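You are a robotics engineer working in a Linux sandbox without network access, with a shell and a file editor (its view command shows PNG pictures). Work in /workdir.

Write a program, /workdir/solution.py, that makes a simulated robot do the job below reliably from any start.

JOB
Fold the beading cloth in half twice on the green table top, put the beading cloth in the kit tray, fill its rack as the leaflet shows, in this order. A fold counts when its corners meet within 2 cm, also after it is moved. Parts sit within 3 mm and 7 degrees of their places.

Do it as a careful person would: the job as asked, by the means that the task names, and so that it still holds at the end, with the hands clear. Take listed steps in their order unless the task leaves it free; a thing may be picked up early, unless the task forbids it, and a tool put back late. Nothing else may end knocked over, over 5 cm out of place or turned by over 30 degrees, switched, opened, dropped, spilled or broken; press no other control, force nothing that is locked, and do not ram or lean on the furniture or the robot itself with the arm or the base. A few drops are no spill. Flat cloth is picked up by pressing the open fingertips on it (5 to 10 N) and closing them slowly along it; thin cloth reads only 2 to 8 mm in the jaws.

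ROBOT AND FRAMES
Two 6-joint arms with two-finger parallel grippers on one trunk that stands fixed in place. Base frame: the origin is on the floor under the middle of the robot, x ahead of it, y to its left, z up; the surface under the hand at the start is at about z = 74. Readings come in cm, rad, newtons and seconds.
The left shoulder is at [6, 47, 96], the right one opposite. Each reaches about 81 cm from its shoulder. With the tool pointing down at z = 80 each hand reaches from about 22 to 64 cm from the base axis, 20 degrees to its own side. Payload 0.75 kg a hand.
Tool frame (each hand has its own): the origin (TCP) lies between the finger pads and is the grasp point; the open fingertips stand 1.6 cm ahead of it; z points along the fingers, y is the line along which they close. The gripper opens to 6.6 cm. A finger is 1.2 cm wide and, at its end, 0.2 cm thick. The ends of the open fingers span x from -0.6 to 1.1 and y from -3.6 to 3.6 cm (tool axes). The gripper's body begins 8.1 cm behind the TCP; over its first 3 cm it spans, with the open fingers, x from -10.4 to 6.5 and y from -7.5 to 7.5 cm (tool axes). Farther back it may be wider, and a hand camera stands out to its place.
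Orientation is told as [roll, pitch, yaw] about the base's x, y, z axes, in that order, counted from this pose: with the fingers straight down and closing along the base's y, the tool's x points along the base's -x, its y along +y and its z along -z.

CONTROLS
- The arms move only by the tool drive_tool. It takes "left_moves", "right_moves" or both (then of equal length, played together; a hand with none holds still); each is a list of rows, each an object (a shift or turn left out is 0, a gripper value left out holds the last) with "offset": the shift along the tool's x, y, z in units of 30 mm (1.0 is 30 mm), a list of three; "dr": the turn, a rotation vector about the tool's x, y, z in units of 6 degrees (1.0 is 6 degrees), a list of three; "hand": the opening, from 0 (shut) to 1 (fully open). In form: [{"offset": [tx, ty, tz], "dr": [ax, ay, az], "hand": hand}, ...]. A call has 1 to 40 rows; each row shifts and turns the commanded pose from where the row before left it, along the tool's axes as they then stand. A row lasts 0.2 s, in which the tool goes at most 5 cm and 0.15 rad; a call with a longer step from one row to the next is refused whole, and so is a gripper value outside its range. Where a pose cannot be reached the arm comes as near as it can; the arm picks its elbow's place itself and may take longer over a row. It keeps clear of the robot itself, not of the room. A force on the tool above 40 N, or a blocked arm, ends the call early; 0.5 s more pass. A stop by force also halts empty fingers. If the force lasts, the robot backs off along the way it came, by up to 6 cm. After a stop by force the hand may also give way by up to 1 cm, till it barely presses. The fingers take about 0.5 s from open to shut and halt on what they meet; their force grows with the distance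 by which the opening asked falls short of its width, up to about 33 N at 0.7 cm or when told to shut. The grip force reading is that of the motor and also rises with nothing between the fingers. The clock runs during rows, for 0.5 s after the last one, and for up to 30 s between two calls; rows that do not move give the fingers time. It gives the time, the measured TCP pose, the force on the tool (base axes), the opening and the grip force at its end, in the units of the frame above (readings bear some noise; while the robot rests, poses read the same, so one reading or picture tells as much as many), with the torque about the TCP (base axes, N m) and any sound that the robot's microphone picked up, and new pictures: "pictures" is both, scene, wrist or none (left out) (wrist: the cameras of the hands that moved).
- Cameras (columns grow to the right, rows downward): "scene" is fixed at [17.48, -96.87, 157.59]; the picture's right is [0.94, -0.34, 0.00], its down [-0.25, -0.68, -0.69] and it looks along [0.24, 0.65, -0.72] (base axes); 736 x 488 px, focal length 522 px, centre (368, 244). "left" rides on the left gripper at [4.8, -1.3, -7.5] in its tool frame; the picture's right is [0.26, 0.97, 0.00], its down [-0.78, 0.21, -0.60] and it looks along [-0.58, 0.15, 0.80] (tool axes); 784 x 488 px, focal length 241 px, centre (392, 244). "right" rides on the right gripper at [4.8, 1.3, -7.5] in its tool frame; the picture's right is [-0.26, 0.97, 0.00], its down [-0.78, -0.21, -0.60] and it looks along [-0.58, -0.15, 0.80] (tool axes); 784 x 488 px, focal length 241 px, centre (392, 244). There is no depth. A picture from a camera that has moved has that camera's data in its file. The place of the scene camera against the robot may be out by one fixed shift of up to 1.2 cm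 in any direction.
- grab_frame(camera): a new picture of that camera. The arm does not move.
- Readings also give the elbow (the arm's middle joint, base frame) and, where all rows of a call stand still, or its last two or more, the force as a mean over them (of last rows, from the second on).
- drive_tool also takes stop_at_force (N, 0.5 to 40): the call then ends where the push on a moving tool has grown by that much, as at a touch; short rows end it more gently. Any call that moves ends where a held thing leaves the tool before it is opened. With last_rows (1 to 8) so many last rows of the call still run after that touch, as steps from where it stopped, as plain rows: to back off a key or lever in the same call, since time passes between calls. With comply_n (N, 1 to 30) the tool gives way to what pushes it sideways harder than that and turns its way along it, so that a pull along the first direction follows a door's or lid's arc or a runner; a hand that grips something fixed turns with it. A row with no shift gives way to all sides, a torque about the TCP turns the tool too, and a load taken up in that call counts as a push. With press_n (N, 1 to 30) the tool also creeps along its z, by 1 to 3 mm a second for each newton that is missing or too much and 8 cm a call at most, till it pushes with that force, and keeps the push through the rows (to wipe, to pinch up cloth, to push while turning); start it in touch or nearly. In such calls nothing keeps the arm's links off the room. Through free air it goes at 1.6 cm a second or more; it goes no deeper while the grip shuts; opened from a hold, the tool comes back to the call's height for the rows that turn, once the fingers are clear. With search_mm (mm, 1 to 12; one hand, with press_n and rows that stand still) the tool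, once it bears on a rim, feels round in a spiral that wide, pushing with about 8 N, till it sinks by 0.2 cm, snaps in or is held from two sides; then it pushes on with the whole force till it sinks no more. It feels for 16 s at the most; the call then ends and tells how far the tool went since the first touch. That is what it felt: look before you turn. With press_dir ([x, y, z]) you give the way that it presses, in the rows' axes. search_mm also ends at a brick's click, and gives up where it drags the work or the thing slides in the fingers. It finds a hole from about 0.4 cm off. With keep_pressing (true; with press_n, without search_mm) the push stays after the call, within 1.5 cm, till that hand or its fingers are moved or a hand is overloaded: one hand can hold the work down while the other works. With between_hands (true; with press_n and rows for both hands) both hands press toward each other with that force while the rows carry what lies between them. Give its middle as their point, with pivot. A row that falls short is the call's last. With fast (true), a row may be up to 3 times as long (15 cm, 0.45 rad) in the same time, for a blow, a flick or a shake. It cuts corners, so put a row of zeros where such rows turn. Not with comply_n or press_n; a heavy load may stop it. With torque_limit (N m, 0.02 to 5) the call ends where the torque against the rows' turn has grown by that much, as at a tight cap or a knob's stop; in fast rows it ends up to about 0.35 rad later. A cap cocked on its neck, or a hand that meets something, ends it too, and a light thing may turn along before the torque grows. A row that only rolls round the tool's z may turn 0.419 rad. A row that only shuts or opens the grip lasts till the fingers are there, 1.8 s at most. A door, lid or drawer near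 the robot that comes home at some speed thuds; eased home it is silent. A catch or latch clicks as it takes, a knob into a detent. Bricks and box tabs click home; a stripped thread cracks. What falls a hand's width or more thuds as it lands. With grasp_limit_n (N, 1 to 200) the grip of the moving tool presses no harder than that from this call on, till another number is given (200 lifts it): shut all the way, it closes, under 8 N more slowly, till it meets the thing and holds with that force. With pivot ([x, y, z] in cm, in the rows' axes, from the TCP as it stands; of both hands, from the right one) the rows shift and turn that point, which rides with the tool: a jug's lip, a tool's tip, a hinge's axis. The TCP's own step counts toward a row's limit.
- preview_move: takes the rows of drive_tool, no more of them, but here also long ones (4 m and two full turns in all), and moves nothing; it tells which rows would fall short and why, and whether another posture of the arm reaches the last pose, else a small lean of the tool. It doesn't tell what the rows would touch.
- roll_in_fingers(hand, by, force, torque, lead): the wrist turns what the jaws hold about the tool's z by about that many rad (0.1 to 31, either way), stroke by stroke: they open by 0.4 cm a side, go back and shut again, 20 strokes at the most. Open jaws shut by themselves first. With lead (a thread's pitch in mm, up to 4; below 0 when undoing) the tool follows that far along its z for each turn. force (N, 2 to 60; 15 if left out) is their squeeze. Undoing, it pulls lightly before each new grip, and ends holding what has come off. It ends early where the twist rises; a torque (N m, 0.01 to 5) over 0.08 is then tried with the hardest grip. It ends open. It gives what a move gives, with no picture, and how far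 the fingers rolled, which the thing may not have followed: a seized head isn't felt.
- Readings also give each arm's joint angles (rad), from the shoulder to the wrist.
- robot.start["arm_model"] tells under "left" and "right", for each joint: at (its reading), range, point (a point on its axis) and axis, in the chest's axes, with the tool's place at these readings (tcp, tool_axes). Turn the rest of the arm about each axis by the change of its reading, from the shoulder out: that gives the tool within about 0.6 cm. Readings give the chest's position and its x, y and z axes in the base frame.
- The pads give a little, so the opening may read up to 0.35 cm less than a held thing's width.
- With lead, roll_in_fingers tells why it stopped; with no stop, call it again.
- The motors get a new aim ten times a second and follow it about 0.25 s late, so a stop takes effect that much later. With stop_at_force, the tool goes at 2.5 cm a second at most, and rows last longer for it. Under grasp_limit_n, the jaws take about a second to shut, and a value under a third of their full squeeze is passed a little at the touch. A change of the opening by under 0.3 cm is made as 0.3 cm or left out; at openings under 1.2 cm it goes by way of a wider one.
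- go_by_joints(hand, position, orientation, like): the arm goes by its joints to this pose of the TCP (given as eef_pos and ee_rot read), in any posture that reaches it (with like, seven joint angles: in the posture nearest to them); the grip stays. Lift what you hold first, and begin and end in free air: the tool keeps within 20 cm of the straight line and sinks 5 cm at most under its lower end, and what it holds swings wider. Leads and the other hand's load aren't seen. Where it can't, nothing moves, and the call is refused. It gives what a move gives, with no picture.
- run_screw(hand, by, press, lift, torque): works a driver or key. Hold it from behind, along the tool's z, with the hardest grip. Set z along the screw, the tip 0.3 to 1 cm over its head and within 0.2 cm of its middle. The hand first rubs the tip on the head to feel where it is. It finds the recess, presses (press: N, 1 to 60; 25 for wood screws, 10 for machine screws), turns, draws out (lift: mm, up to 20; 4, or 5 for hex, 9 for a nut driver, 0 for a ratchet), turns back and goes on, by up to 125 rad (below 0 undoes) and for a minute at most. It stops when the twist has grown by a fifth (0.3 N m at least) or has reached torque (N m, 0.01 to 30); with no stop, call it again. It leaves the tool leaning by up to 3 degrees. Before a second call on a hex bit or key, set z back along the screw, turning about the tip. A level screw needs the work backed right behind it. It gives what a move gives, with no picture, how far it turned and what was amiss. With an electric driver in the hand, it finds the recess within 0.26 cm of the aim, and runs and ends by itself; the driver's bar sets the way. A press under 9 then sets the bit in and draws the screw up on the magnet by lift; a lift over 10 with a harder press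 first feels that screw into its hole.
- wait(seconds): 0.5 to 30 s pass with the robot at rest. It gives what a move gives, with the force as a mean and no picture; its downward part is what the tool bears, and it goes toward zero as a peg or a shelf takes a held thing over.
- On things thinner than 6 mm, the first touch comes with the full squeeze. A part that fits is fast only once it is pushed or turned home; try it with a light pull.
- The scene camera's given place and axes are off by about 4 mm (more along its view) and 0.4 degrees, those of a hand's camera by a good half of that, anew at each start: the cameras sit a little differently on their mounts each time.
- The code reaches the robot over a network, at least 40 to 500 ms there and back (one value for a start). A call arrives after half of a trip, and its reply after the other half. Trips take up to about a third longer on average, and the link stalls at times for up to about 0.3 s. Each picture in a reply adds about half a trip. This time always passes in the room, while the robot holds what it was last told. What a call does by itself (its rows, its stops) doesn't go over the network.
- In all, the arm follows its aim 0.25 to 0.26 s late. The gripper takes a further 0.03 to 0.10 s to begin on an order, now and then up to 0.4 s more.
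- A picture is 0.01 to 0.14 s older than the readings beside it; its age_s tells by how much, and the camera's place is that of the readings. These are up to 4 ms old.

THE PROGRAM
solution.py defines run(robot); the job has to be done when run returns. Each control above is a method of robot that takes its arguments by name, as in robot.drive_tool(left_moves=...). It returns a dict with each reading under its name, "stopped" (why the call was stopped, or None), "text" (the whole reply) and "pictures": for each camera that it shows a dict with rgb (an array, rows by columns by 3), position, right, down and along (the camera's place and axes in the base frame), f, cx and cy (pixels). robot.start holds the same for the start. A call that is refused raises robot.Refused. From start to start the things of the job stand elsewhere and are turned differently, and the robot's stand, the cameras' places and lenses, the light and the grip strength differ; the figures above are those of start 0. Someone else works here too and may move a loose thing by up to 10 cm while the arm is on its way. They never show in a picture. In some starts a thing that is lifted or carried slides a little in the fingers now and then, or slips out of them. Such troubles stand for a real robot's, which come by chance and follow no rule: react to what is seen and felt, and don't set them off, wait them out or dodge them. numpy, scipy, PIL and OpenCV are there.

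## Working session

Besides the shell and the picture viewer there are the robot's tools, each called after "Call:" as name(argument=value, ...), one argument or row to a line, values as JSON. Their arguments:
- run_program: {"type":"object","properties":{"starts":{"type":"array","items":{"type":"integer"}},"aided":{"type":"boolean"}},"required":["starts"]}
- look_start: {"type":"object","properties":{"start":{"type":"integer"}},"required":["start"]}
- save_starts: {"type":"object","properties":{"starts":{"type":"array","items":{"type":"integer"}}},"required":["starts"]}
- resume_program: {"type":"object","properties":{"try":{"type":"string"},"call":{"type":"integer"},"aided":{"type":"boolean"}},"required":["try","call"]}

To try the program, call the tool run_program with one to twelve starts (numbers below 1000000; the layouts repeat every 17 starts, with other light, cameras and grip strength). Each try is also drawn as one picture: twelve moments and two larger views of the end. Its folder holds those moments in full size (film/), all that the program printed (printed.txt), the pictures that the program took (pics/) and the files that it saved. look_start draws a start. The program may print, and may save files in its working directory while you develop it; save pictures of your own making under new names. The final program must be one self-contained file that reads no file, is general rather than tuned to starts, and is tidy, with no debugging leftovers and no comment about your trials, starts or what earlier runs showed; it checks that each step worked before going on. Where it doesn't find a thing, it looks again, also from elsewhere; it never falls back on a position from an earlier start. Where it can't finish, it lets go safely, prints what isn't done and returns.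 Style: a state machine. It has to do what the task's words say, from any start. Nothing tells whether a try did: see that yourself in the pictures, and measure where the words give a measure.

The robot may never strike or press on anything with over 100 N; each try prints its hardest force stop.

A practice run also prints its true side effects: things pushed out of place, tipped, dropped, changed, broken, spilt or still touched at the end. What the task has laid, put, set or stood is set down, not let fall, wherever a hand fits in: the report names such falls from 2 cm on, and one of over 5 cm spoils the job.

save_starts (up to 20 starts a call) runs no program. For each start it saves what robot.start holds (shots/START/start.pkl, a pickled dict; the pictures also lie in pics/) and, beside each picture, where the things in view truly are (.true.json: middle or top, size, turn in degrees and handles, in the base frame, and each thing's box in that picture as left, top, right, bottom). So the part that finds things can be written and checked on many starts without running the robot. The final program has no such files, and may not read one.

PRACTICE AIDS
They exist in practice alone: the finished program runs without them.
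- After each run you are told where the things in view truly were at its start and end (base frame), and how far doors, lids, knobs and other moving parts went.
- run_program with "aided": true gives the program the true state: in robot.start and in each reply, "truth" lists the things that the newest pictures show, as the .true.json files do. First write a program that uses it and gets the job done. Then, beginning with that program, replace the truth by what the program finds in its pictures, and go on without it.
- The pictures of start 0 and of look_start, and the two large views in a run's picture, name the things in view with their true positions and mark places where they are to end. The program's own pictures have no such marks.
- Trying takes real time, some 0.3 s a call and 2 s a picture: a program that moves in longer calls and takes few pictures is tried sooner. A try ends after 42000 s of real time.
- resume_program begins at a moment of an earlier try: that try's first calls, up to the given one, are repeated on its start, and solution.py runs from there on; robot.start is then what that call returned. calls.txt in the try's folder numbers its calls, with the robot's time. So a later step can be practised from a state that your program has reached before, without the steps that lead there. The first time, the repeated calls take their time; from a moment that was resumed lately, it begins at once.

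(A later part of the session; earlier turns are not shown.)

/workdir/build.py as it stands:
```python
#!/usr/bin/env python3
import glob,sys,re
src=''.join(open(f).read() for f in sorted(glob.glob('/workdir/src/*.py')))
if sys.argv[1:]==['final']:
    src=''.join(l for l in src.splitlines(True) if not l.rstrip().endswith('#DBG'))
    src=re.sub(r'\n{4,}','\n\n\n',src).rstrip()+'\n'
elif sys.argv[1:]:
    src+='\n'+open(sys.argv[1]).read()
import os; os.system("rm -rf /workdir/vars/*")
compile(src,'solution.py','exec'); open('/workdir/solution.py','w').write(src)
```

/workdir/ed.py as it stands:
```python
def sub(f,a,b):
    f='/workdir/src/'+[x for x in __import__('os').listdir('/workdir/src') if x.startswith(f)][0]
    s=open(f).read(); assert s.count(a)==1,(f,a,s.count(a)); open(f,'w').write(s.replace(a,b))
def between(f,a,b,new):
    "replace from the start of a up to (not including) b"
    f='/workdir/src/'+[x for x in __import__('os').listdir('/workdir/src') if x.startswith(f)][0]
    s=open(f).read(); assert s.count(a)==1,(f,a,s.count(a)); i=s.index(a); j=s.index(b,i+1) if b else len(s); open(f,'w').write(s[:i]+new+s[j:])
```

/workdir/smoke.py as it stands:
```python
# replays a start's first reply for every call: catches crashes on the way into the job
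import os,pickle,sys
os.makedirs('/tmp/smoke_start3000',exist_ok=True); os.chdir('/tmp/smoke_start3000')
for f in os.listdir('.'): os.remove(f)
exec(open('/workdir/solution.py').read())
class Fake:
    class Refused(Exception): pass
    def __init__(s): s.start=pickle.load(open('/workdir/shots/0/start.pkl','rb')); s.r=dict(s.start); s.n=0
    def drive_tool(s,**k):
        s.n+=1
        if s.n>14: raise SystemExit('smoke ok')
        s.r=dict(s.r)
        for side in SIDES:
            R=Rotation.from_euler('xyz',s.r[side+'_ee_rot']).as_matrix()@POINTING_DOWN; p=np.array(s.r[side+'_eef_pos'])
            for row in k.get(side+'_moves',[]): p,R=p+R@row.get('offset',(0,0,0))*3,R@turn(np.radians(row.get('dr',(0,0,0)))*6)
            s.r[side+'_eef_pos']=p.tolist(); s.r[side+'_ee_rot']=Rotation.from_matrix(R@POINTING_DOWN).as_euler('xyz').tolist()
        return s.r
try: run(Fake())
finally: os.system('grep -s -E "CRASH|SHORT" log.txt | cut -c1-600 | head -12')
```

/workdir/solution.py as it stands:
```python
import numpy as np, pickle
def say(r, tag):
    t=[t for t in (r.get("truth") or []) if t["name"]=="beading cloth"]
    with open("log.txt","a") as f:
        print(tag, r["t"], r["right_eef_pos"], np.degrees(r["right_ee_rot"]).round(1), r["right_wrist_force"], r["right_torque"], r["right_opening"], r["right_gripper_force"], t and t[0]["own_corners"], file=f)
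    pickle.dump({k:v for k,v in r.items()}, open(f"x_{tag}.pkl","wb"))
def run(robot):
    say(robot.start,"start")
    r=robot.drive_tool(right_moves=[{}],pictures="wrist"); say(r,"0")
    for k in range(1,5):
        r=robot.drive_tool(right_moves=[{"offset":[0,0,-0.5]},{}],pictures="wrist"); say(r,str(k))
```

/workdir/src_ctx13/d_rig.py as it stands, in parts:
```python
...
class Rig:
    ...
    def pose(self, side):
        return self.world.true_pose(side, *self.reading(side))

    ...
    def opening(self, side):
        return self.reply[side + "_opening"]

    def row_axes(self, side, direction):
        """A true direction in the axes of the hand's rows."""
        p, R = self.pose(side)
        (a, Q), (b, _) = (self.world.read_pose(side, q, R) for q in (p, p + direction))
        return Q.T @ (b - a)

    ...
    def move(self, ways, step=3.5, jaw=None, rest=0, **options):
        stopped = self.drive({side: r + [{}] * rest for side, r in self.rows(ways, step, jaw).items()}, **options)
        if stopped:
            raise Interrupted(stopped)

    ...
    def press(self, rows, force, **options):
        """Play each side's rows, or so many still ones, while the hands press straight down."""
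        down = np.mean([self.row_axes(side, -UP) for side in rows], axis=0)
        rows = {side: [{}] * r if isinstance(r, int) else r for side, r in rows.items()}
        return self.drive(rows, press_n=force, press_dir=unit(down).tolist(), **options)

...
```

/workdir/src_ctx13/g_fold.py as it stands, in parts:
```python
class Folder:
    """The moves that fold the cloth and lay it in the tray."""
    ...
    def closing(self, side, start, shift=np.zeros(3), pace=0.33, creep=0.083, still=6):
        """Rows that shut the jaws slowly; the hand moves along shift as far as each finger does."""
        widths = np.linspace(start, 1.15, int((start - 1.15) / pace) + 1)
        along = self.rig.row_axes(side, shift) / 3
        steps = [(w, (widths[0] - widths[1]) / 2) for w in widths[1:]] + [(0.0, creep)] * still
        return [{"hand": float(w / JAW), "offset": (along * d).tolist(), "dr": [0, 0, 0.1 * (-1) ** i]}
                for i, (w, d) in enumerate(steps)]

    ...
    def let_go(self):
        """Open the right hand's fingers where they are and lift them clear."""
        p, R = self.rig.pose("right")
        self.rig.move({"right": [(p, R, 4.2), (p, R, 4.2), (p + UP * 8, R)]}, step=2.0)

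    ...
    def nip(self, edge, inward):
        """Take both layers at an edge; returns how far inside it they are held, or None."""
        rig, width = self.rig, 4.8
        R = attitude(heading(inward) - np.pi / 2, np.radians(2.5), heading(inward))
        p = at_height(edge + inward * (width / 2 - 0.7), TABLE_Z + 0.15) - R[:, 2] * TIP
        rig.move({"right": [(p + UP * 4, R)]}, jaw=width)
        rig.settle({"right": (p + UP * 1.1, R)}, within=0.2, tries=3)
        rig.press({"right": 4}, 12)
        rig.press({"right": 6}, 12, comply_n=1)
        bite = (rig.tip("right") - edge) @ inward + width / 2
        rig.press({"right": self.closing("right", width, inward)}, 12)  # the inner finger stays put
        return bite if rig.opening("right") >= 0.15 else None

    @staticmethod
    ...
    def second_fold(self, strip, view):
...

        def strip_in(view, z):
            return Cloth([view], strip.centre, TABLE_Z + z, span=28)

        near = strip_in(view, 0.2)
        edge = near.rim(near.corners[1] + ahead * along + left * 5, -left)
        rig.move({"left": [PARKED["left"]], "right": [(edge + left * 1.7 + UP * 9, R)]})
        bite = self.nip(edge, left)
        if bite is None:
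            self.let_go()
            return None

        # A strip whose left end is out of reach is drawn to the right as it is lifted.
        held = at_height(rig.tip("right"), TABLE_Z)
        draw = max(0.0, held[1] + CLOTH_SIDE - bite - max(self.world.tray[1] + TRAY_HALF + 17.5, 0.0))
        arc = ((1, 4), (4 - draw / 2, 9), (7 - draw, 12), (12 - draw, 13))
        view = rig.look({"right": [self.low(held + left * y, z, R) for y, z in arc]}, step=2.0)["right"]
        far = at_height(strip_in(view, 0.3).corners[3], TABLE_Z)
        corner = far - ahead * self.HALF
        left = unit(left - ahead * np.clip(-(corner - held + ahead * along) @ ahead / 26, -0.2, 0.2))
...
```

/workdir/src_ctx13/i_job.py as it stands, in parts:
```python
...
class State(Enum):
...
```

Call:
resume_program(
  try="054_start9209",
  call=19,
  aided=true,
)

```text
start 9209: the program ran to its end; ended at 62 s after 5 calls; force stops 0; side effects: beading cloth is still touched; picture: runs/055_start9209/film.png
truly, at the start (base frame, cm): beading cloth middle [38.5, -6.9, 74.1], its own corners [[20.7, 8.8, 74.1], [22.9, -23.5, 74.1], [55.2, -21.9, 74.1], [53.0, 10.3, 74.1]], 100% lying open; green table top top [49.5, -7.0, 74.0], turned -90.0 degrees; kit tray top [45.0, -40.5, 74.5], turned -90.0 degrees; sample tube middle [52.0, 35.1, 77.2], turned 145.0 degrees; sample tube middle [37.5, 31.7, 77.2], turned -78.0 degrees; sample tube middle [56.3, 22.1, 77.2], turned -84.0 degrees; needle case middle [26.5, 13.1, 77.2], turned -75.0 degrees; thread bobbin middle [36.5, 18.6, 75.1], turned 109.0 degrees; thread bobbin middle [37.9, 14.0, 75.1], turned 4.0 degrees; beeswax cake middle [45.7, 24.8, 75.7], turned 29.0 degrees; kit tray middle [41.0, -40.5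, 77.5], turned -90.0 degrees
truly, at the end (base frame, cm): beading cloth middle [36.6, -8.0, 74.9], its own corners [[28.5, 8.4, 74.3], [29.6, -22.0, 80.7], [29.6, -24.2, 74.1], [29.0, 7.8, 74.1]], 50% lying open; green table top top [49.5, -7.0, 74.0], turned -90.0 degrees; kit tray top [45.0, -40.5, 74.5], turned -90.0 degrees; sample tube middle [52.0, 35.1, 77.2], turned 145.0 degrees; sample tube middle [37.5, 31.7, 77.2], turned -78.0 degrees; sample tube middle [56.3, 22.1, 77.2], turned -84.0 degrees; needle case middle [26.5, 13.1, 77.2], turned -75.0 degrees; thread bobbin middle [36.5, 18.6, 75.1], turned 109.0 degrees; thread bobbin middle [37.9, 14.0, 75.1], turned 4.0 degrees; beeswax cake middle [45.7, 24.8, 75.7], turned 29.0 degrees; kit tray middle [41.0, -40.5, 77.5], turned -90.0 degrees; leaflet middle [69.3, -39.0, 87.3], turned -91.0 degrees
```

Call:
resume_program(
  try="054_start9216",
  call=19,
  aided=true,
)

```text
start 9216: the program ran to its end; ended at 52 s after 5 calls; force stops 0; side effects: beading cloth is still touched; picture: runs/056_start9216/film.png
truly, at the start (base frame, cm): beading cloth middle [38.9, 1.9, 74.1], its own corners [[21.8, 18.2, 74.1], [22.9, -14.2, 74.1], [55.2, -13.7, 74.1], [54.1, 18.6, 74.1]], 100% lying open; green table top top [49.5, 3.0, 74.0], turned -90.0 degrees; kit tray top [45.0, -30.5, 74.5], turned -90.0 degrees; sample tube middle [32.9, 26.0, 77.2], turned 72.0 degrees; sample tube middle [52.4, 30.8, 77.2], turned -77.0 degrees; sample tube middle [32.3, 40.4, 77.2], turned -54.0 degrees; needle case middle [37.2, 35.8, 77.2], turned -64.0 degrees; thread bobbin middle [37.5, 29.0, 75.1], turned 85.0 degrees; thread bobbin middle [44.9, 41.6, 75.1], turned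 65.0 degrees; beeswax cake middle [36.6, 55.4, 75.7], turned 62.0 degrees; kit tray middle [41.0, -30.5, 77.5], turned -90.0 degrees
truly, at the end (base frame, cm): beading cloth middle [36.8, -1.5, 75.1], its own corners [[28.8, 15.1, 74.2], [29.9, -16.4, 78.5], [30.9, -17.3, 77.3], [29.5, 14.2, 74.1]], 50% lying open; green table top top [49.5, 3.0, 74.0], turned -90.0 degrees; kit tray top [45.0, -30.5, 74.5], turned -90.0 degrees; sample tube middle [32.9, 26.0, 77.2], turned 72.0 degrees; sample tube middle [52.4, 30.8, 77.2], turned -77.0 degrees; sample tube middle [32.3, 40.4, 77.2], turned -54.0 degrees; needle case middle [37.2, 35.8, 77.2], turned -64.0 degrees; thread bobbin middle [37.5, 29.0, 75.1], turned 85.0 degrees; thread bobbin middle [44.9, 41.6, 75.1], turned 65.0 degrees; beeswax cake middle [36.6, 55.4, 75.7], turned 62.0 degrees; kit tray middle [41.0, -30.5, 77.5], turned -90.0 degrees; leaflet middle [69.4, -31.2, 87.3], turned -91.0 degrees
```

```bash
cd /workdir; cp solution.py x_lift.py; cp final_054.py solution.py; cat runs/055*/log.txt runs/056*/log.txt; python3 - <<'E'
import cv2, numpy as np, pickle
rows=[]
for d in ('runs/055_start9209','runs/056_start9216'):
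    r=[]
    for k in '0134':
        im=pickle.load(open(f'{d}/x_{k}.pkl','rb'))['pictures']['right']['rgb'][:,:,::-1]
        im=cv2.resize(im[:330,120:680],None,fx=.86,fy=.86,interpolation=cv2.INTER_AREA); cv2.putText(im,d[-4:]+' '+k,(5,20),0,.6,(255,255,255),2); r.append(im)
    rows.append(np.hstack(r))
cv2.imwrite('v/a.png',np.vstack(rows))
E
```

```text
start 54.9 [38.85, -18.64, 75.78] [ 2.6 -3.7  1.8] [-4.9, -6.5, 13.7] [0.04, 0.05, 0.09] 0.97 33.0 [[28.6, 8.8, 74.3], [31.1, -22.6, 77.5], [31.5, -24.0, 74.4], [29.0, 8.0, 74.1]]
0 56.0 [38.86, -18.6, 75.78] [ 2.6 -3.7  1.8] [-4.2, -7.5, 13.3] [0.04, 0.04, 0.08] 0.97 32.9 [[28.6, 8.8, 74.3], [31.1, -22.6, 77.4], [31.5, -24.0, 74.4], [29.0, 8.0, 74.1]]
1 57.5 [38.27, -18.59, 75.83] [ 1.7 -2.6  2.2] [4.7, 3.2, -2.5] [0.02, -0.07, 0.1] 0.95 32.0 [[28.6, 8.8, 74.3], [30.4, -22.0, 77.8], [31.0, -23.8, 74.3], [29.0, 8.1, 74.1]]
2 58.9 [38.16, -18.72, 77.09] [ 1.5 -2.4  2.2] [5.4, 4.2, -4.2] [0.04, -0.06, 0.11] 0.95 31.9 [[28.6, 8.8, 74.3], [30.2, -22.1, 78.3], [30.9, -23.9, 74.1], [29.0, 8.1, 74.1]]
3 60.5 [38.05, -18.78, 78.73] [ 1.6 -2.5  2.2] [6.9, 4.2, -4.2] [0.01, -0.12, 0.04] 0.95 31.2 [[28.6, 8.8, 74.3], [29.9, -22.0, 79.5], [29.8, -23.9, 74.1], [29.0, 8.1, 74.1]]
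4 61.9 [37.84, -18.96, 79.99] [ 1.2 -2.1  2.2] [2.9, 1.5, -5.0] [0.03, -0.07, 0.1] 0.95 31.7 [[28.5, 8.4, 74.3], [29.7, -22.0, 80.7], [29.6, -24.2, 74.1], [29.0, 7.8, 74.1]]
start 47.1 [38.99, -12.77, 75.75] [ 3.1 -0.7  2.6] [-3.8, -8.0, 13.0] [0.12, 0.05, 0.08] 0.28 31.1 [[28.7, 15.6, 74.2], [30.6, -16.0, 76.7], [31.9, -17.1, 74.3], [29.4, 14.7, 74.1]]
0 47.9 [38.99, -12.76, 75.75] [ 3.1 -0.7  2.6] [-4.2, -6.8, 12.7] [0.1, 0.03, 0.09] 0.28 30.9 [[28.7, 15.6, 74.2], [30.6, -16.0, 76.7], [31.9, -17.1, 74.3], [29.4, 14.7, 74.1]]
1 48.9 [38.44, -13.01, 75.79] [2.  0.5 2.4] [2.7, 2.5, -0.3] [0.11, -0.04, 0.05] 0.28 31.1 [[28.7, 15.6, 74.2], [29.9, -16.0, 76.5], [31.2, -17.1, 74.1], [29.4, 14.7, 74.1]]
2 49.9 [38.26, -13.13, 76.79] [1.7 1.  2.5] [6.0, 4.2, -4.5] [0.13, -0.06, 0.04] 0.25 31.1 [[28.7, 15.6, 74.2], [29.5, -15.7, 77.3], [31.1, -17.1, 74.4], [29.4, 14.7, 74.1]]
3 50.9 [38.18, -13.2, 78.31] [1.6 1.1 2.6] [4.8, 4.0, -4.0] [0.14, -0.07, 0.01] 0.28 31.1 [[28.8, 15.6, 74.2], [29.6, -15.9, 77.9], [31.0, -17.1, 75.9], [29.4, 14.7, 74.1]]
4 51.9 [38.06, -13.3, 79.69] [1.4 1.2 2.6] [3.2, 1.3, -3.9] [0.14, -0.03, 0.03] 0.28 31.6 [[28.8, 15.1, 74.2], [29.9, -16.4, 78.5], [30.9, -17.3, 77.4], [29.5, 14.2, 74.1]]
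```

View /workdir/v/a.png

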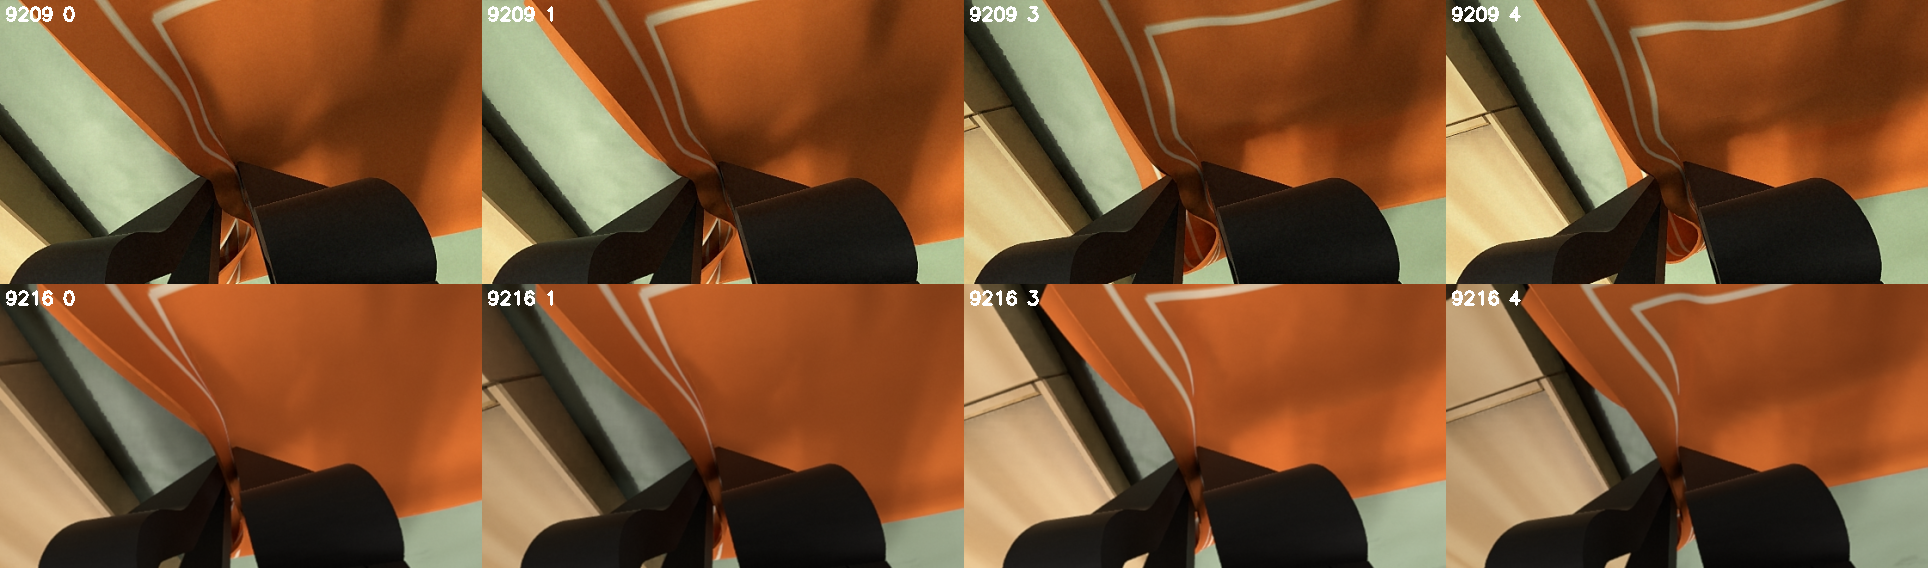

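```bash
cd /workdir; cat e25.py; PYTHONPATH=. python3 - <<'E'
from ed import *
sub('g','''        rig.press({"right": self.closing("right", width, inward)}, 12)  # the inner finger stays put
        return bite if rig.opening("right") >= 0.15 else None
''','''        rows = self.closing("right", width, inward)  # the inner finger stays put
        rig.press({"right": rows}, 12)
        if rig.opening("right") > 0.5:
            rig.press({"right": [{"dr": row["dr"]} for row in rows[:6]]}, 12)
        if 0.15 <= rig.opening("right") <= 0.6 and not self.test():
            return bite
        self.unpinch(inward, width + 0.8)  # the lower layer would slip out of a thick bunch
        return None

    def test(self):
        return False

    def unpinch(self, inward, width):
        """Move the right hand's outer finger back out, so that the edge lies flat again, and lift the hand."""
        rig = self.rig
        widths = np.linspace(max(rig.opening("right"), 1.2), width, 12)
        step = rig.row_axes("right", -inward * (width - rig.opening("right")) / 2) / len(widths) / 3
        rig.press({"right": [{"hand": float(w / JAW), "offset": step.tolist()} for w in widths] + [{}] * 2}, 6)
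        p, R = rig.pose("right")
        rig.move({"right": [(p + UP * 8, R)]}, step=2.0)
''')
sub('g','''        if bite is None:
            self.let_go()
            return None
''','''        if bite is None:
            return None
''')
E
cat > e29.py <<'E'
# cloth only; the first nip is always undone
_n=[0]
def _test(self):
    _n[0]+=1
    return _n[0]==1
Folder.test=_test
Job.next_part=lambda self: State.FINISH
E
./build.py e29.py; python3 lint.py; OMP_NUM_THREADS=1 python3 smoke.py 2>&1 | tail -2 | cut -c1-100
```

```text
import os
START=int(os.getcwd().split('start')[-1])
_gather=Folder.gather
def gather(self,grips):
    ok=_gather(self,grips); dbg('PINCH',self.rig.calls,ok); corners(self.rig,'PINCH'); return ok
Folder.gather=gather
Job.next_part=lambda self: State.FINISH
Job.finish=lambda self: None
unused ['info', 'pairs', 'why']
long []
Stopping: the step 'find tray' keeps failing.
Not done: fold the cloth twice with its corners together, put the cloth in the tray, put the red tub
```

Call:
run_program(
  starts=[9209,9226,9301,9302,9303,9305,9307,9309,9310,9312,9313,9315],
  aided=true,
)

```text
start 9209: the program ran to its end; ended at 237 s after 95 calls; force stops 0; side effects: none; picture: runs/057_start9209/film.png
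truly, at the start (base frame, cm): beading cloth middle [38.5, -6.9, 74.1], its own corners [[20.7, 8.8, 74.1], [22.9, -23.5, 74.1], [55.2, -21.9, 74.1], [53.0, 10.3, 74.1]], 100% lying open; green table top top [49.5, -7.0, 74.0], turned -90.0 degrees; kit tray top [45.0, -40.5, 74.5], turned -90.0 degrees; sample tube middle [52.0, 35.1, 77.2], turned 145.0 degrees; sample tube middle [37.5, 31.7, 77.2], turned -78.0 degrees; sample tube middle [56.3, 22.1, 77.2], turned -84.0 degrees; needle case middle [26.5, 13.1, 77.2], turned -75.0 degrees; thread bobbin middle [36.5, 18.6, 75.1], turned 109.0 degrees; thread bobbin middle [37.9, 14.0, 75.1], turned 4.0 degrees; beeswax cake middle [45.7, 24.8, 75.7], turned 29.0 degrees; kit tray middle [41.0, -40.5, 77.5], turned -90.0 degrees
truly, at the end (base frame, cm): beading cloth middle [44.8, -40.2, 75.0], its own corners [[36.9, -32.1, 74.7], [36.8, -32.3, 74.9], [36.4, -34.0, 75.1], [37.5, -32.5, 74.6]], 28% lying open; kit tray top [45.0, -40.5, 74.5], turned -90.0 degrees; sample tube middle [52.0, 35.1, 77.2], turned 145.0 degrees; sample tube middle [37.5, 31.7, 77.2], turned -78.0 degrees; sample tube middle [56.3, 22.1, 77.2], turned -84.0 degrees; needle case middle [26.5, 13.1, 77.2], turned -75.0 degrees; thread bobbin middle [36.5, 18.6, 75.1], turned 109.0 degrees; thread bobbin middle [37.9, 14.0, 75.1], turned 4.0 degrees; beeswax cake middle [45.7, 24.8, 75.7], turned 29.0 degrees; kit tray middle [41.0, -40.5, 77.5], turned -90.0 degrees; leaflet middle [69.3, -39.0, 87.3], turned -91.0 degrees
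Not done: put the red tube in the rack, put the green tube in the rack, put the blue tube in the rack, put the needle case in the rack, put the purple bobbin in the rack, put the black bobbin in the rack, put the wax in the rack.

start 9226: the program ran to its end; ended at 162 s after 75 calls; force stops 0; side effects: none; picture: runs/057_start9226/film.png
truly, at the start (base frame, cm): beading cloth middle [38.5, -6.9, 74.1], its own corners [[20.7, 8.8, 74.1], [22.9, -23.5, 74.1], [55.2, -21.9, 74.1], [53.0, 10.3, 74.1]], 100% lying open; green table top top [49.5, -7.0, 74.0], turned -90.0 degrees; kit tray top [45.0, -40.5, 74.5], turned -90.0 degrees; sample tube middle [52.0, 35.1, 77.2], turned 145.0 degrees; sample tube middle [37.5, 31.7, 77.2], turned -78.0 degrees; sample tube middle [56.3, 22.1, 77.2], turned -84.0 degrees; needle case middle [26.5, 13.1, 77.2], turned -75.0 degrees; thread bobbin middle [36.5, 18.6, 75.1], turned 109.0 degrees; thread bobbin middle [37.9, 14.0, 75.1], turned 4.0 degrees; beeswax cake middle [45.7, 24.8, 75.7], turned 29.0 degrees; kit tray middle [41.0, -40.5, 77.5], turned -90.0 degrees
truly, at the end (base frame, cm): beading cloth middle [44.5, -40.2, 75.0], its own corners [[36.4, -32.6, 74.8], [36.4, -32.3, 74.9], [36.3, -33.7, 75.1], [37.0, -33.0, 74.6]], 27% lying open; kit tray top [45.0, -40.5, 74.5], turned -90.0 degrees; sample tube middle [52.0, 35.1, 77.2], turned 145.0 degrees; sample tube middle [37.5, 31.7, 77.2], turned -78.0 degrees; sample tube middle [56.3, 22.1, 77.2], turned -84.0 degrees; needle case middle [26.5, 13.1, 77.2], turned -75.0 degrees; thread bobbin middle [36.5, 18.6, 75.1], turned 109.0 degrees; thread bobbin middle [37.9, 14.0, 75.1], turned 4.0 degrees; beeswax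 cake middle [45.7, 24.8, 75.7], turned 29.0 degrees; kit tray middle [41.0, -40.5, 77.5], turned -90.0 degrees; leaflet middle [69.3, -39.0, 87.3], turned -91.0 degrees
Not done: put the red tube in the rack, put the green tube in the rack, put the blue tube in the rack, put the needle case in the rack, put the purple bobbin in the rack, put the black bobbin in the rack, put the wax in the rack.

start 9301: the program ran to its end; ended at 178 s after 82 calls; force stops 0; side effects: none; picture: runs/057_start9301/film.png
truly, at the start (base frame, cm): beading cloth middle [38.9, 1.9, 74.1], its own corners [[21.8, 18.2, 74.1], [22.9, -14.2, 74.1], [55.2, -13.7, 74.1], [54.1, 18.6, 74.1]], 100% lying open; green table top top [49.5, 3.0, 74.0], turned -90.0 degrees; kit tray top [45.0, -30.5, 74.5], turned -90.0 degrees; sample tube middle [32.9, 26.0, 77.2], turned 72.0 degrees; sample tube middle [52.4, 30.8, 77.2], turned -77.0 degrees; sample tube middle [32.3, 40.4, 77.2], turned -54.0 degrees; needle case middle [37.2, 35.8, 77.2], turned -64.0 degrees; thread bobbin middle [37.5, 29.0, 75.1], turned 85.0 degrees; thread bobbin middle [44.9, 41.6, 75.1], turned 65.0 degrees; beeswax cake middle [36.6, 55.4, 75.7], turned 62.0 degrees; kit tray middle [41.0, -30.5, 77.5], turned -90.0 degrees
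truly, at the end (base frame, cm): beading cloth middle [36.6, 0.9, 74.2], its own corners [[27.0, 16.7, 74.2], [30.8, -15.4, 74.2], [31.1, -15.9, 74.1], [27.8, 16.2, 74.1]], 52% lying open; green table top top [49.5, 3.0, 74.0], turned -90.0 degrees; kit tray top [45.0, -30.7, 74.5], turned -90.0 degrees; sample tube middle [32.9, 26.0, 77.2], turned 72.0 degrees; sample tube middle [52.4, 30.8, 77.2], turned -77.0 degrees; sample tube middle [32.3, 40.4, 77.2], turned -54.0 degrees; needle case middle [37.2, 35.8, 77.2], turned -64.0 degrees; thread bobbin middle [37.5, 29.0, 75.1], turned 85.0 degrees; thread bobbin middle [44.9, 41.6, 75.1], turned 65.0 degrees; beeswax cake middle [36.6, 55.4, 75.7], turned 62.0 degrees; kit tray middle [41.0, -30.7, 77.5], turned -90.0 degrees; leaflet middle [69.4, -31.2, 87.3], turned -91.0 degrees
Stopping: the step 'second fold' keeps failing.
Not done: fold the cloth twice with its corners together, put the cloth in the tray, put the red tube in the rack, put the green tube in the rack, put the blue tube in the rack, put the needle case in the rack, put the purple bobbin in the rack, put the black bobbin in the rack, put the wax in the rack.

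start 9302: the program ran to its end; ended at 184 s after 79 calls; force stops 0; side effects: none; picture: runs/057_start9302/film.png
truly, at the start (base frame, cm): beading cloth middle [45.4, -3.2, 74.1], its own corners [[26.7, 11.4, 74.1], [30.9, -20.7, 74.1], [63.0, -17.2, 74.1], [58.8, 14.9, 74.1]], 100% lying open; green table top top [54.5, -2.0, 74.0], turned -90.0 degrees; kit tray top [50.0, -35.5, 74.5], turned -90.0 degrees; sample tube middle [42.2, 32.1, 77.2], turned 40.0 degrees; sample tube middle [35.0, 19.2, 77.2], turned -174.0 degrees; sample tube middle [40.8, 19.1, 77.2], turned 44.0 degrees; needle case middle [33.6, 35.0, 77.2], turned -117.0 degrees; thread bobbin middle [35.0, 44.6, 75.1], turned 138.0 degrees; thread bobbin middle [48.4, 41.5, 75.1], turned -67.0 degrees; beeswax cake middle [30.6, 26.5, 75.7], turned -24.0 degrees; kit tray middle [46.0, -35.5, 77.5], turned -90.0 degrees
truly, at the end (base frame, cm): beading cloth middle [36.1, -1.7, 74.2], its own corners [[26.9, 14.2, 74.3], [30.1, -18.0, 74.3], [30.2, -18.3, 74.1], [27.3, 13.7, 74.1]], 53% lying open; kit tray top [50.0, -35.5, 74.5], turned -90.0 degrees; sample tube middle [42.2, 32.1, 77.2], turned 40.0 degrees; sample tube middle [35.0, 19.2, 77.2], turned -174.0 degrees; sample tube middle [40.8, 19.1, 77.2], turned 44.0 degrees; needle case middle [33.6, 35.0, 77.2], turned -117.0 degrees; thread bobbin middle [35.0, 44.6, 75.1], turned 138.0 degrees; thread bobbin middle [48.4, 41.5, 75.1], turned -67.0 degrees; beeswax cake middle [30.6, 26.5, 75.7], turned -24.0 degrees; kit tray middle [46.0, -35.5, 77.5], turned -90.0 degrees
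Stopping: the step 'second fold' keeps failing.
Not done: fold the cloth twice with its corners together, put the cloth in the tray, put the red tube in the rack, put the green tube in the rack, put the blue tube in the rack, put the needle case in the rack, put the purple bobbin in the rack, put the black bobbin in the rack, put the wax in the rack.

start 9303: the program ran to its end; ended at 228 s after 101 calls; force stops 0; side effects: none; picture: runs/057_start9303/film.png
truly, at the start (base frame, cm): beading cloth middle [44.9, -0.8, 74.1], its own corners [[27.8, 15.5, 74.1], [28.8, -16.8, 74.1], [61.1, -16.4, 74.1], [60.1, 15.9, 74.1]], 100% lying open; green table top top [54.5, -2.0, 74.0], turned -90.0 degrees; kit tray top [50.0, -35.5, 74.5], turned -90.0 degrees; sample tube middle [32.6, 49.4, 77.2], turned -91.0 degrees; sample tube middle [34.0, 26.2, 77.2], turned 34.0 degrees; sample tube middle [37.0, 38.4, 77.2], turned -169.0 degrees; needle case middle [47.4, 19.1, 77.2], turned -80.0 degrees; thread bobbin middle [37.8, 47.8, 75.1], turned -40.0 degrees; thread bobbin middle [43.0, 23.6, 75.1], turned -31.0 degrees; beeswax cake middle [56.9, 22.9, 75.7], turned -15.0 degrees; kit tray middle [46.0, -35.5, 77.5], turned -90.0 degrees
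truly, at the end (base frame, cm): beading cloth middle [49.2, -35.2, 75.0], its own corners [[41.1, -27.9, 74.8], [40.8, -27.8, 74.9], [40.6, -28.4, 75.1], [41.5, -28.4, 74.6]], 27% lying open; green table top top [54.5, -2.0, 74.0], turned -90.0 degrees; kit tray top [50.0, -35.5, 74.5], turned -90.0 degrees; sample tube middle [32.6, 49.4, 77.2], turned -91.0 degrees; sample tube middle [34.0, 26.2, 77.2], turned 34.0 degrees; sample tube middle [37.0, 38.4, 77.2], turned -169.0 degrees; needle case middle [47.4, 19.1, 77.2], turned -80.0 degrees; thread bobbin middle [37.8, 47.8, 75.1], turned -40.0 degrees; thread bobbin middle [43.0, 23.6, 75.1], turned -31.0 degrees; beeswax cake middle [56.9, 22.9, 75.7], turned -15.0 degrees; kit tray middle [46.0, -35.5, 77.5], turned -90.0 degrees
Not done: put the red tube in the rack, put the green tube in the rack, put the blue tube in the rack, put the needle case in the rack, put the purple bobbin in the rack, put the black bobbin in the rack, put the wax in the rack.

start 9305: the program ran to its end; ended at 192 s after 78 calls; force stops 0; side effects: none; picture: runs/057_start9305/film.png
truly, at the start (base frame, cm): beading cloth middle [49.6, 0.8, 74.1], its own corners [[32.3, 16.8, 74.1], [33.8, -15.5, 74.1], [66.1, -14.5, 74.1], [64.5, 17.7, 74.1]], 100% lying open; green table top top [59.5, 3.0, 74.0], turned -90.0 degrees; kit tray top [55.0, -30.5, 74.5], turned -90.0 degrees; sample tube middle [60.6, 35.7, 77.2], turned -172.0 degrees; sample tube middle [32.8, 32.9, 77.2], turned -83.0 degrees; sample tube middle [41.4, 51.8, 77.2], turned -52.0 degrees; needle case middle [38.1, 35.2, 77.2], turned -90.0 degrees; thread bobbin middle [56.8, 44.3, 75.1], turned 25.0 degrees; thread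 bobbin middle [52.5, 27.3, 75.1], turned -8.0 degrees; beeswax cake middle [34.6, 40.2, 75.7], turned -114.0 degrees; kit tray middle [51.0, -30.5, 77.5], turned -90.0 degrees
truly, at the end (base frame, cm): beading cloth middle [53.6, -29.9, 75.0], its own corners [[44.9, -22.5, 74.8], [45.4, -22.8, 74.9], [45.3, -23.6, 75.0], [45.3, -22.8, 74.6]], 27% lying open; green table top top [59.5, 3.0, 74.0], turned -90.0 degrees; kit tray top [54.8, -30.9, 74.5], turned -89.0 degrees; sample tube middle [60.6, 35.7, 77.2], turned -172.0 degrees; sample tube middle [32.8, 32.9, 77.2], turned -83.0 degrees; sample tube middle [41.4, 51.8, 77.2], turned -52.0 degrees; needle case middle [38.1, 35.2, 77.2], turned -90.0 degrees; thread bobbin middle [56.8, 44.3, 75.1], turned 25.0 degrees; thread bobbin middle [52.5, 27.3, 75.1], turned -8.0 degrees; beeswax cake middle [34.6, 40.2, 75.7], turned -114.0 degrees; kit tray middle [50.8, -31.0, 77.5], turned -89.0 degrees
Not done: put the red tube in the rack, put the green tube in the rack, put the blue tube in the rack, put the needle case in the rack, put the purple bobbin in the rack, put the black bobbin in the rack, put the wax in the rack.

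start 9307: the program ran to its end; ended at 179 s after 82 calls; force stops 0; side effects: none; picture: runs/057_start9307/film.png
truly, at the start (base frame, cm): beading cloth middle [44.5, -3.1, 74.1], its own corners [[25.3, 10.8, 74.1], [30.6, -21.1, 74.1], [62.6, -16.4, 74.1], [57.2, 15.5, 74.1]], 100% lying open; green table top top [54.5, -2.0, 74.0], turned -90.0 degrees; sample tube middle [35.0, 50.1, 77.2], turned 29.0 degrees; sample tube middle [27.0, 29.7, 77.2], turned 101.0 degrees; sample tube middle [38.7, 22.6, 77.2], turned -30.0 degrees; needle case middle [44.3, 35.8, 77.2], turned -113.0 degrees; thread bobbin middle [44.5, 44.1, 75.1], turned -5.0 degrees; thread bobbin middle [32.0, 31.2, 75.1], turned 139.0 degrees; beeswax cake middle [37.8, 35.9, 75.7], turned -123.0 degrees; kit tray middle [46.0, -35.5, 77.5], turned -90.0 degrees
truly, at the end (base frame, cm): beading cloth middle [36.8, -3.0, 74.3], its own corners [[27.7, 12.8, 74.3], [31.1, -19.2, 74.3], [31.2, -19.7, 74.1], [28.2, 12.2, 74.1]], 52% lying open; green table top top [54.5, -2.0, 74.0], turned -90.0 degrees; kit tray top [50.0, -35.5, 74.5], turned -90.0 degrees; sample tube middle [35.0, 50.1, 77.2], turned 29.0 degrees; sample tube middle [27.0, 29.7, 77.2], turned 101.0 degrees; sample tube middle [38.7, 22.6, 77.2], turned -30.0 degrees; needle case middle [44.3, 35.8, 77.2], turned -113.0 degrees; thread bobbin middle [44.5, 44.1, 75.1], turned -5.0 degrees; thread bobbin middle [32.0, 31.2, 75.1], turned 139.0 degrees; beeswax cake middle [37.8, 35.9, 75.7], turned -123.0 degrees; kit tray middle [46.0, -35.5, 77.5], turned -90.0 degrees
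Stopping: the step 'second fold' keeps failing.
Not done: fold the cloth twice with its corners together, put the cloth in the tray, put the red tube in the rack, put the green tube in the rack, put the blue tube in the rack, put the needle case in the rack, put the purple bobbin in the rack, put the black bobbin in the rack, put the wax in the rack.

start 9309: the program ran to its end; ended at 176 s after 78 calls; force stops 0; side effects: none; picture: runs/057_start9309/film.png
truly, at the start (base frame, cm): beading cloth middle [51.6, 9.9, 74.1], its own corners [[33.6, 25.4, 74.1], [36.2, -6.9, 74.1], [68.5, -4.9, 74.1], [65.9, 27.3, 74.1]], 100% lying open; green table top top [59.5, 8.0, 74.0], turned -90.0 degrees; kit tray top [55.0, -25.5, 74.5], turned -90.0 degrees; sample tube middle [44.2, 35.5, 77.2], turned 123.0 degrees; sample tube middle [41.8, 28.5, 77.2], turned 164.0 degrees; sample tube middle [56.7, 31.7, 77.2], turned -134.0 degrees; needle case middle [33.1, 35.3, 77.2], turned -56.0 degrees; thread bobbin middle [35.2, 27.9, 75.1], turned 140.0 degrees; thread bobbin middle [59.7, 55.6, 75.1], turned 47.0 degrees; beeswax cake middle [36.7, 45.4, 75.7], turned -88.0 degrees; kit tray middle [51.0, -25.5, 77.5], turned -90.0 degrees
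truly, at the end (base frame, cm): beading cloth middle [53.7, -26.3, 75.1], its own corners [[46.0, -18.1, 74.8], [47.3, -17.2, 74.9], [47.2, -18.5, 75.1], [46.4, -18.9, 74.6]], 28% lying open; green table top top [59.5, 8.0, 74.0], turned -90.0 degrees; kit tray top [55.0, -25.7, 74.5], turned -90.0 degrees; sample tube middle [44.2, 35.5, 77.2], turned 123.0 degrees; sample tube middle [41.8, 28.5, 77.2], turned 164.0 degrees; sample tube middle [56.7, 31.7, 77.2], turned -134.0 degrees; needle case middle [33.1, 35.3, 77.2], turned -56.0 degrees; thread bobbin middle [35.2, 27.9, 75.1], turned 140.0 degrees; beeswax cake middle [36.7, 45.4, 75.7], turned -88.0 degrees; kit tray middle [51.0, -25.7, 77.5], turned -90.0 degrees
Not done: put the red tube in the rack, put the green tube in the rack, put the blue tube in the rack, put the needle case in the rack, put the purple bobbin in the rack, put the black bobbin in the rack, put the wax in the rack.

start 9310: the program ran to its end; ended at 198 s after 83 calls; force stops 0; side effects: none; picture: runs/057_start9310/film.png
truly, at the start (base frame, cm): beading cloth middle [49.6, 0.0, 74.1], its own corners [[32.2, 16.0, 74.1], [33.8, -16.3, 74.1], [66.1, -15.3, 74.1], [64.5, 16.9, 74.1]], 100% lying open; green table top top [59.5, -2.0, 74.0], turned -90.0 degrees; kit tray top [55.0, -35.5, 74.5], turned -90.0 degrees; sample tube middle [58.2, 32.4, 77.2], turned -90.0 degrees; sample tube middle [47.4, 26.0, 77.2], turned 60.0 degrees; sample tube middle [41.1, 42.5, 77.2], turned -151.0 degrees; needle case middle [42.4, 28.0, 77.2], turned -74.0 degrees; thread bobbin middle [36.5, 36.3, 75.1], turned 29.0 degrees; thread bobbin middle [63.4, 44.1, 75.1], turned 97.0 degrees; beeswax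 cake middle [38.1, 26.0, 75.7], turned -96.0 degrees; kit tray middle [51.0, -35.5, 77.5], turned -90.0 degrees
truly, at the end (base frame, cm): beading cloth middle [41.1, -3.4, 74.2], its own corners [[31.9, 12.5, 74.3], [35.0, -19.5, 74.3], [35.2, -20.1, 74.1], [32.4, 11.8, 74.1]], 53% lying open; green table top top [59.5, -2.0, 74.0], turned -90.0 degrees; kit tray top [55.0, -35.5, 74.5], turned -90.0 degrees; sample tube middle [58.2, 32.4, 77.2], turned -90.0 degrees; sample tube middle [47.4, 26.0, 77.2], turned 60.0 degrees; sample tube middle [41.1, 42.5, 77.2], turned -151.0 degrees; needle case middle [42.4, 28.0, 77.2], turned -74.0 degrees; thread bobbin middle [36.5, 36.3, 75.1], turned 29.0 degrees; thread bobbin middle [63.4, 44.1, 75.1], turned 97.0 degrees; beeswax cake middle [38.1, 26.0, 75.7], turned -96.0 degrees; kit tray middle [51.0, -35.5, 77.5], turned -90.0 degrees
Stopping: the step 'second fold' keeps failing.
Not done: fold the cloth twice with its corners together, put the cloth in the tray, put the red tube in the rack, put the green tube in the rack, put the blue tube in the rack, put the needle case in the rack, put the purple bobbin in the rack, put the black bobbin in the rack, put the wax in the rack.

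start 9312: the program ran to its end; ended at 152 s after 67 calls; force stops 0; side effects: none; picture: runs/057_start9312/film.png
truly, at the start (base frame, cm): beading cloth middle [46.6, 9.9, 74.1], its own corners [[28.6, 25.4, 74.1], [31.2, -6.9, 74.1], [63.5, -4.9, 74.1], [60.9, 27.3, 74.1]], 100% lying open; green table top top [54.5, 8.0, 74.0], turned -90.0 degrees; kit tray top [50.0, -25.5, 74.5], turned -90.0 degrees; sample tube middle [63.4, 32.3, 77.2], turned -65.0 degrees; sample tube middle [36.7, 34.4, 77.2], turned 143.0 degrees; sample tube middle [28.7, 40.2, 77.2], turned -104.0 degrees; needle case middle [35.3, 43.7, 77.2], turned -66.0 degrees; thread bobbin middle [43.2, 38.9, 75.1], turned -78.0 degrees; thread bobbin middle [30.2, 34.4, 75.1], turned 158.0 degrees; beeswax cake middle [59.2, 39.1, 75.7], turned -39.0 degrees; kit tray middle [46.0, -25.5, 77.5], turned -90.0 degrees
truly, at the end (base frame, cm): beading cloth middle [49.0, -26.4, 75.0], its own corners [[41.1, -18.5, 74.8], [41.3, -18.6, 74.9], [41.1, -19.3, 75.0], [41.5, -19.0, 74.6]], 26% lying open; green table top top [54.5, 8.0, 74.0], turned -90.0 degrees; kit tray top [49.9, -25.8, 74.5], turned -89.0 degrees; sample tube middle [63.4, 32.3, 77.2], turned -65.0 degrees; sample tube middle [36.7, 34.4, 77.2], turned 143.0 degrees; sample tube middle [28.7, 40.2, 77.2], turned -104.0 degrees; needle case middle [35.3, 43.7, 77.2], turned -66.0 degrees; thread bobbin middle [43.2, 38.9, 75.1], turned -78.0 degrees; thread bobbin middle [30.2, 34.4, 75.1], turned 158.0 degrees; kit tray middle [45.9, -25.8, 77.5], turned -89.0 degrees; leaflet middle [74.5, -28.5, 87.3], turned -89.0 degrees
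Not done: put the red tube in the rack, put the green tube in the rack, put the blue tube in the rack, put the needle case in the rack, put the purple bobbin in the rack, put the black bobbin in the rack, put the wax in the rack.

start 9313: the program ran to its end; ended at 192 s after 80 calls; force stops 0; side effects: none; picture: runs/057_start9313/film.png
truly, at the start (base frame, cm): beading cloth middle [44.4, 4.0, 74.1], its own corners [[26.0, 18.9, 74.1], [29.6, -13.3, 74.1], [61.8, -10.2, 74.1], [58.1, 21.9, 74.1]], 100% lying open; green table top top [54.5, 3.0, 74.0], turned -90.0 degrees; kit tray top [50.0, -30.5, 74.5], turned -90.0 degrees; sample tube middle [50.7, 27.8, 77.2], turned 141.0 degrees; sample tube middle [29.4, 45.4, 77.2], turned 98.0 degrees; sample tube middle [34.8, 40.0, 77.2], turned -113.0 degrees; needle case middle [32.0, 23.4, 77.2], turned -117.0 degrees; thread bobbin middle [44.7, 44.1, 75.1], turned -136.0 degrees; thread bobbin middle [50.5, 37.8, 75.1], turned 80.0 degrees; beeswax cake middle [37.8, 28.7, 75.7], turned 38.0 degrees; kit tray middle [46.0, -30.5, 77.5], turned -90.0 degrees
truly, at the end (base frame, cm): beading cloth middle [37.0, 0.0, 74.3], its own corners [[27.6, 15.6, 74.2], [31.9, -16.4, 74.2], [32.4, -16.9, 74.1], [27.9, 14.9, 74.1]], 52% lying open; green table top top [54.5, 3.0, 74.0], turned -90.0 degrees; kit tray top [50.0, -30.8, 74.5], turned -89.0 degrees; sample tube middle [50.7, 27.8, 77.2], turned 141.0 degrees; sample tube middle [29.4, 45.4, 77.2], turned 98.0 degrees; sample tube middle [34.8, 40.0, 77.2], turned -113.0 degrees; needle case middle [32.0, 23.4, 77.2], turned -117.0 degrees; thread bobbin middle [44.7, 44.1, 75.1], turned -136.0 degrees; beeswax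 cake middle [37.8, 28.7, 75.7], turned 38.0 degrees; kit tray middle [46.0, -30.9, 77.5], turned -89.0 degrees; leaflet middle [74.7, -32.8, 87.3], turned -90.0 degrees
Stopping: the step 'second fold' keeps failing.
Not done: fold the cloth twice with its corners together, put the cloth in the tray, put the red tube in the rack, put the green tube in the rack, put the blue tube in the rack, put the needle case in the rack, put the purple bobbin in the rack, put the black bobbin in the rack, put the wax in the rack.

start 9315: the program ran to its end; ended at 182 s after 82 calls; force stops 0; side effects: none; picture: runs/057_start9315/film.png
truly, at the start (base frame, cm): beading cloth middle [40.2, 5.6, 74.1], its own corners [[23.6, 22.4, 74.1], [23.6, -9.9, 74.1], [55.9, -10.5, 74.1], [55.9, 21.8, 74.1]], 100% lying open; green table top top [49.5, 3.0, 74.0], turned -90.0 degrees; kit tray top [45.0, -30.5, 74.5], turned -90.0 degrees; sample tube middle [30.8, 23.7, 77.2], turned -73.0 degrees; sample tube middle [32.5, 41.9, 77.2], turned 15.0 degrees; sample tube middle [29.0, 32.2, 77.2], turned 11.0 degrees; needle case middle [26.1, 36.3, 77.2], turned -105.0 degrees; thread bobbin middle [46.3, 28.8, 75.1], turned 165.0 degrees; thread bobbin middle [49.0, 47.4, 75.1], turned 49.0 degrees; beeswax cake middle [37.5, 50.8, 75.7], turned -109.0 degrees; kit tray middle [41.0, -30.5, 77.5], turned -90.0 degrees
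truly, at the end (base frame, cm): beading cloth middle [36.8, 0.5, 74.2], its own corners [[27.6, 16.6, 74.2], [30.5, -15.6, 74.2], [31.3, -16.3, 74.1], [28.1, 15.8, 74.1]], 53% lying open; green table top top [49.5, 3.0, 74.0], turned -90.0 degrees; kit tray top [44.9, -30.9, 74.5], turned -90.0 degrees; sample tube middle [30.8, 23.7, 77.2], turned -73.0 degrees; sample tube middle [32.5, 41.9, 77.2], turned 15.0 degrees; sample tube middle [29.0, 32.2, 77.2], turned 11.0 degrees; needle case middle [26.1, 36.3, 77.2], turned -105.0 degrees; thread bobbin middle [46.3, 28.8, 75.1], turned 165.0 degrees; thread bobbin middle [49.0, 47.4, 75.1], turned 49.0 degrees; beeswax cake middle [37.5, 50.8, 75.7], turned -109.0 degrees; kit tray middle [40.9, -30.9, 77.5], turned -90.0 degrees; leaflet middle [69.9, -32.0, 87.3], turned -90.0 degrees
Stopping: the step 'second fold' keeps failing.
Not done: fold the cloth twice with its corners together, put the cloth in the tray, put the red tube in the rack, put the green tube in the rack, put the blue tube in the rack, put the needle case in the rack, put the purple bobbin in the rack, put the black bobbin in the rack, put the wax in the rack.
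```

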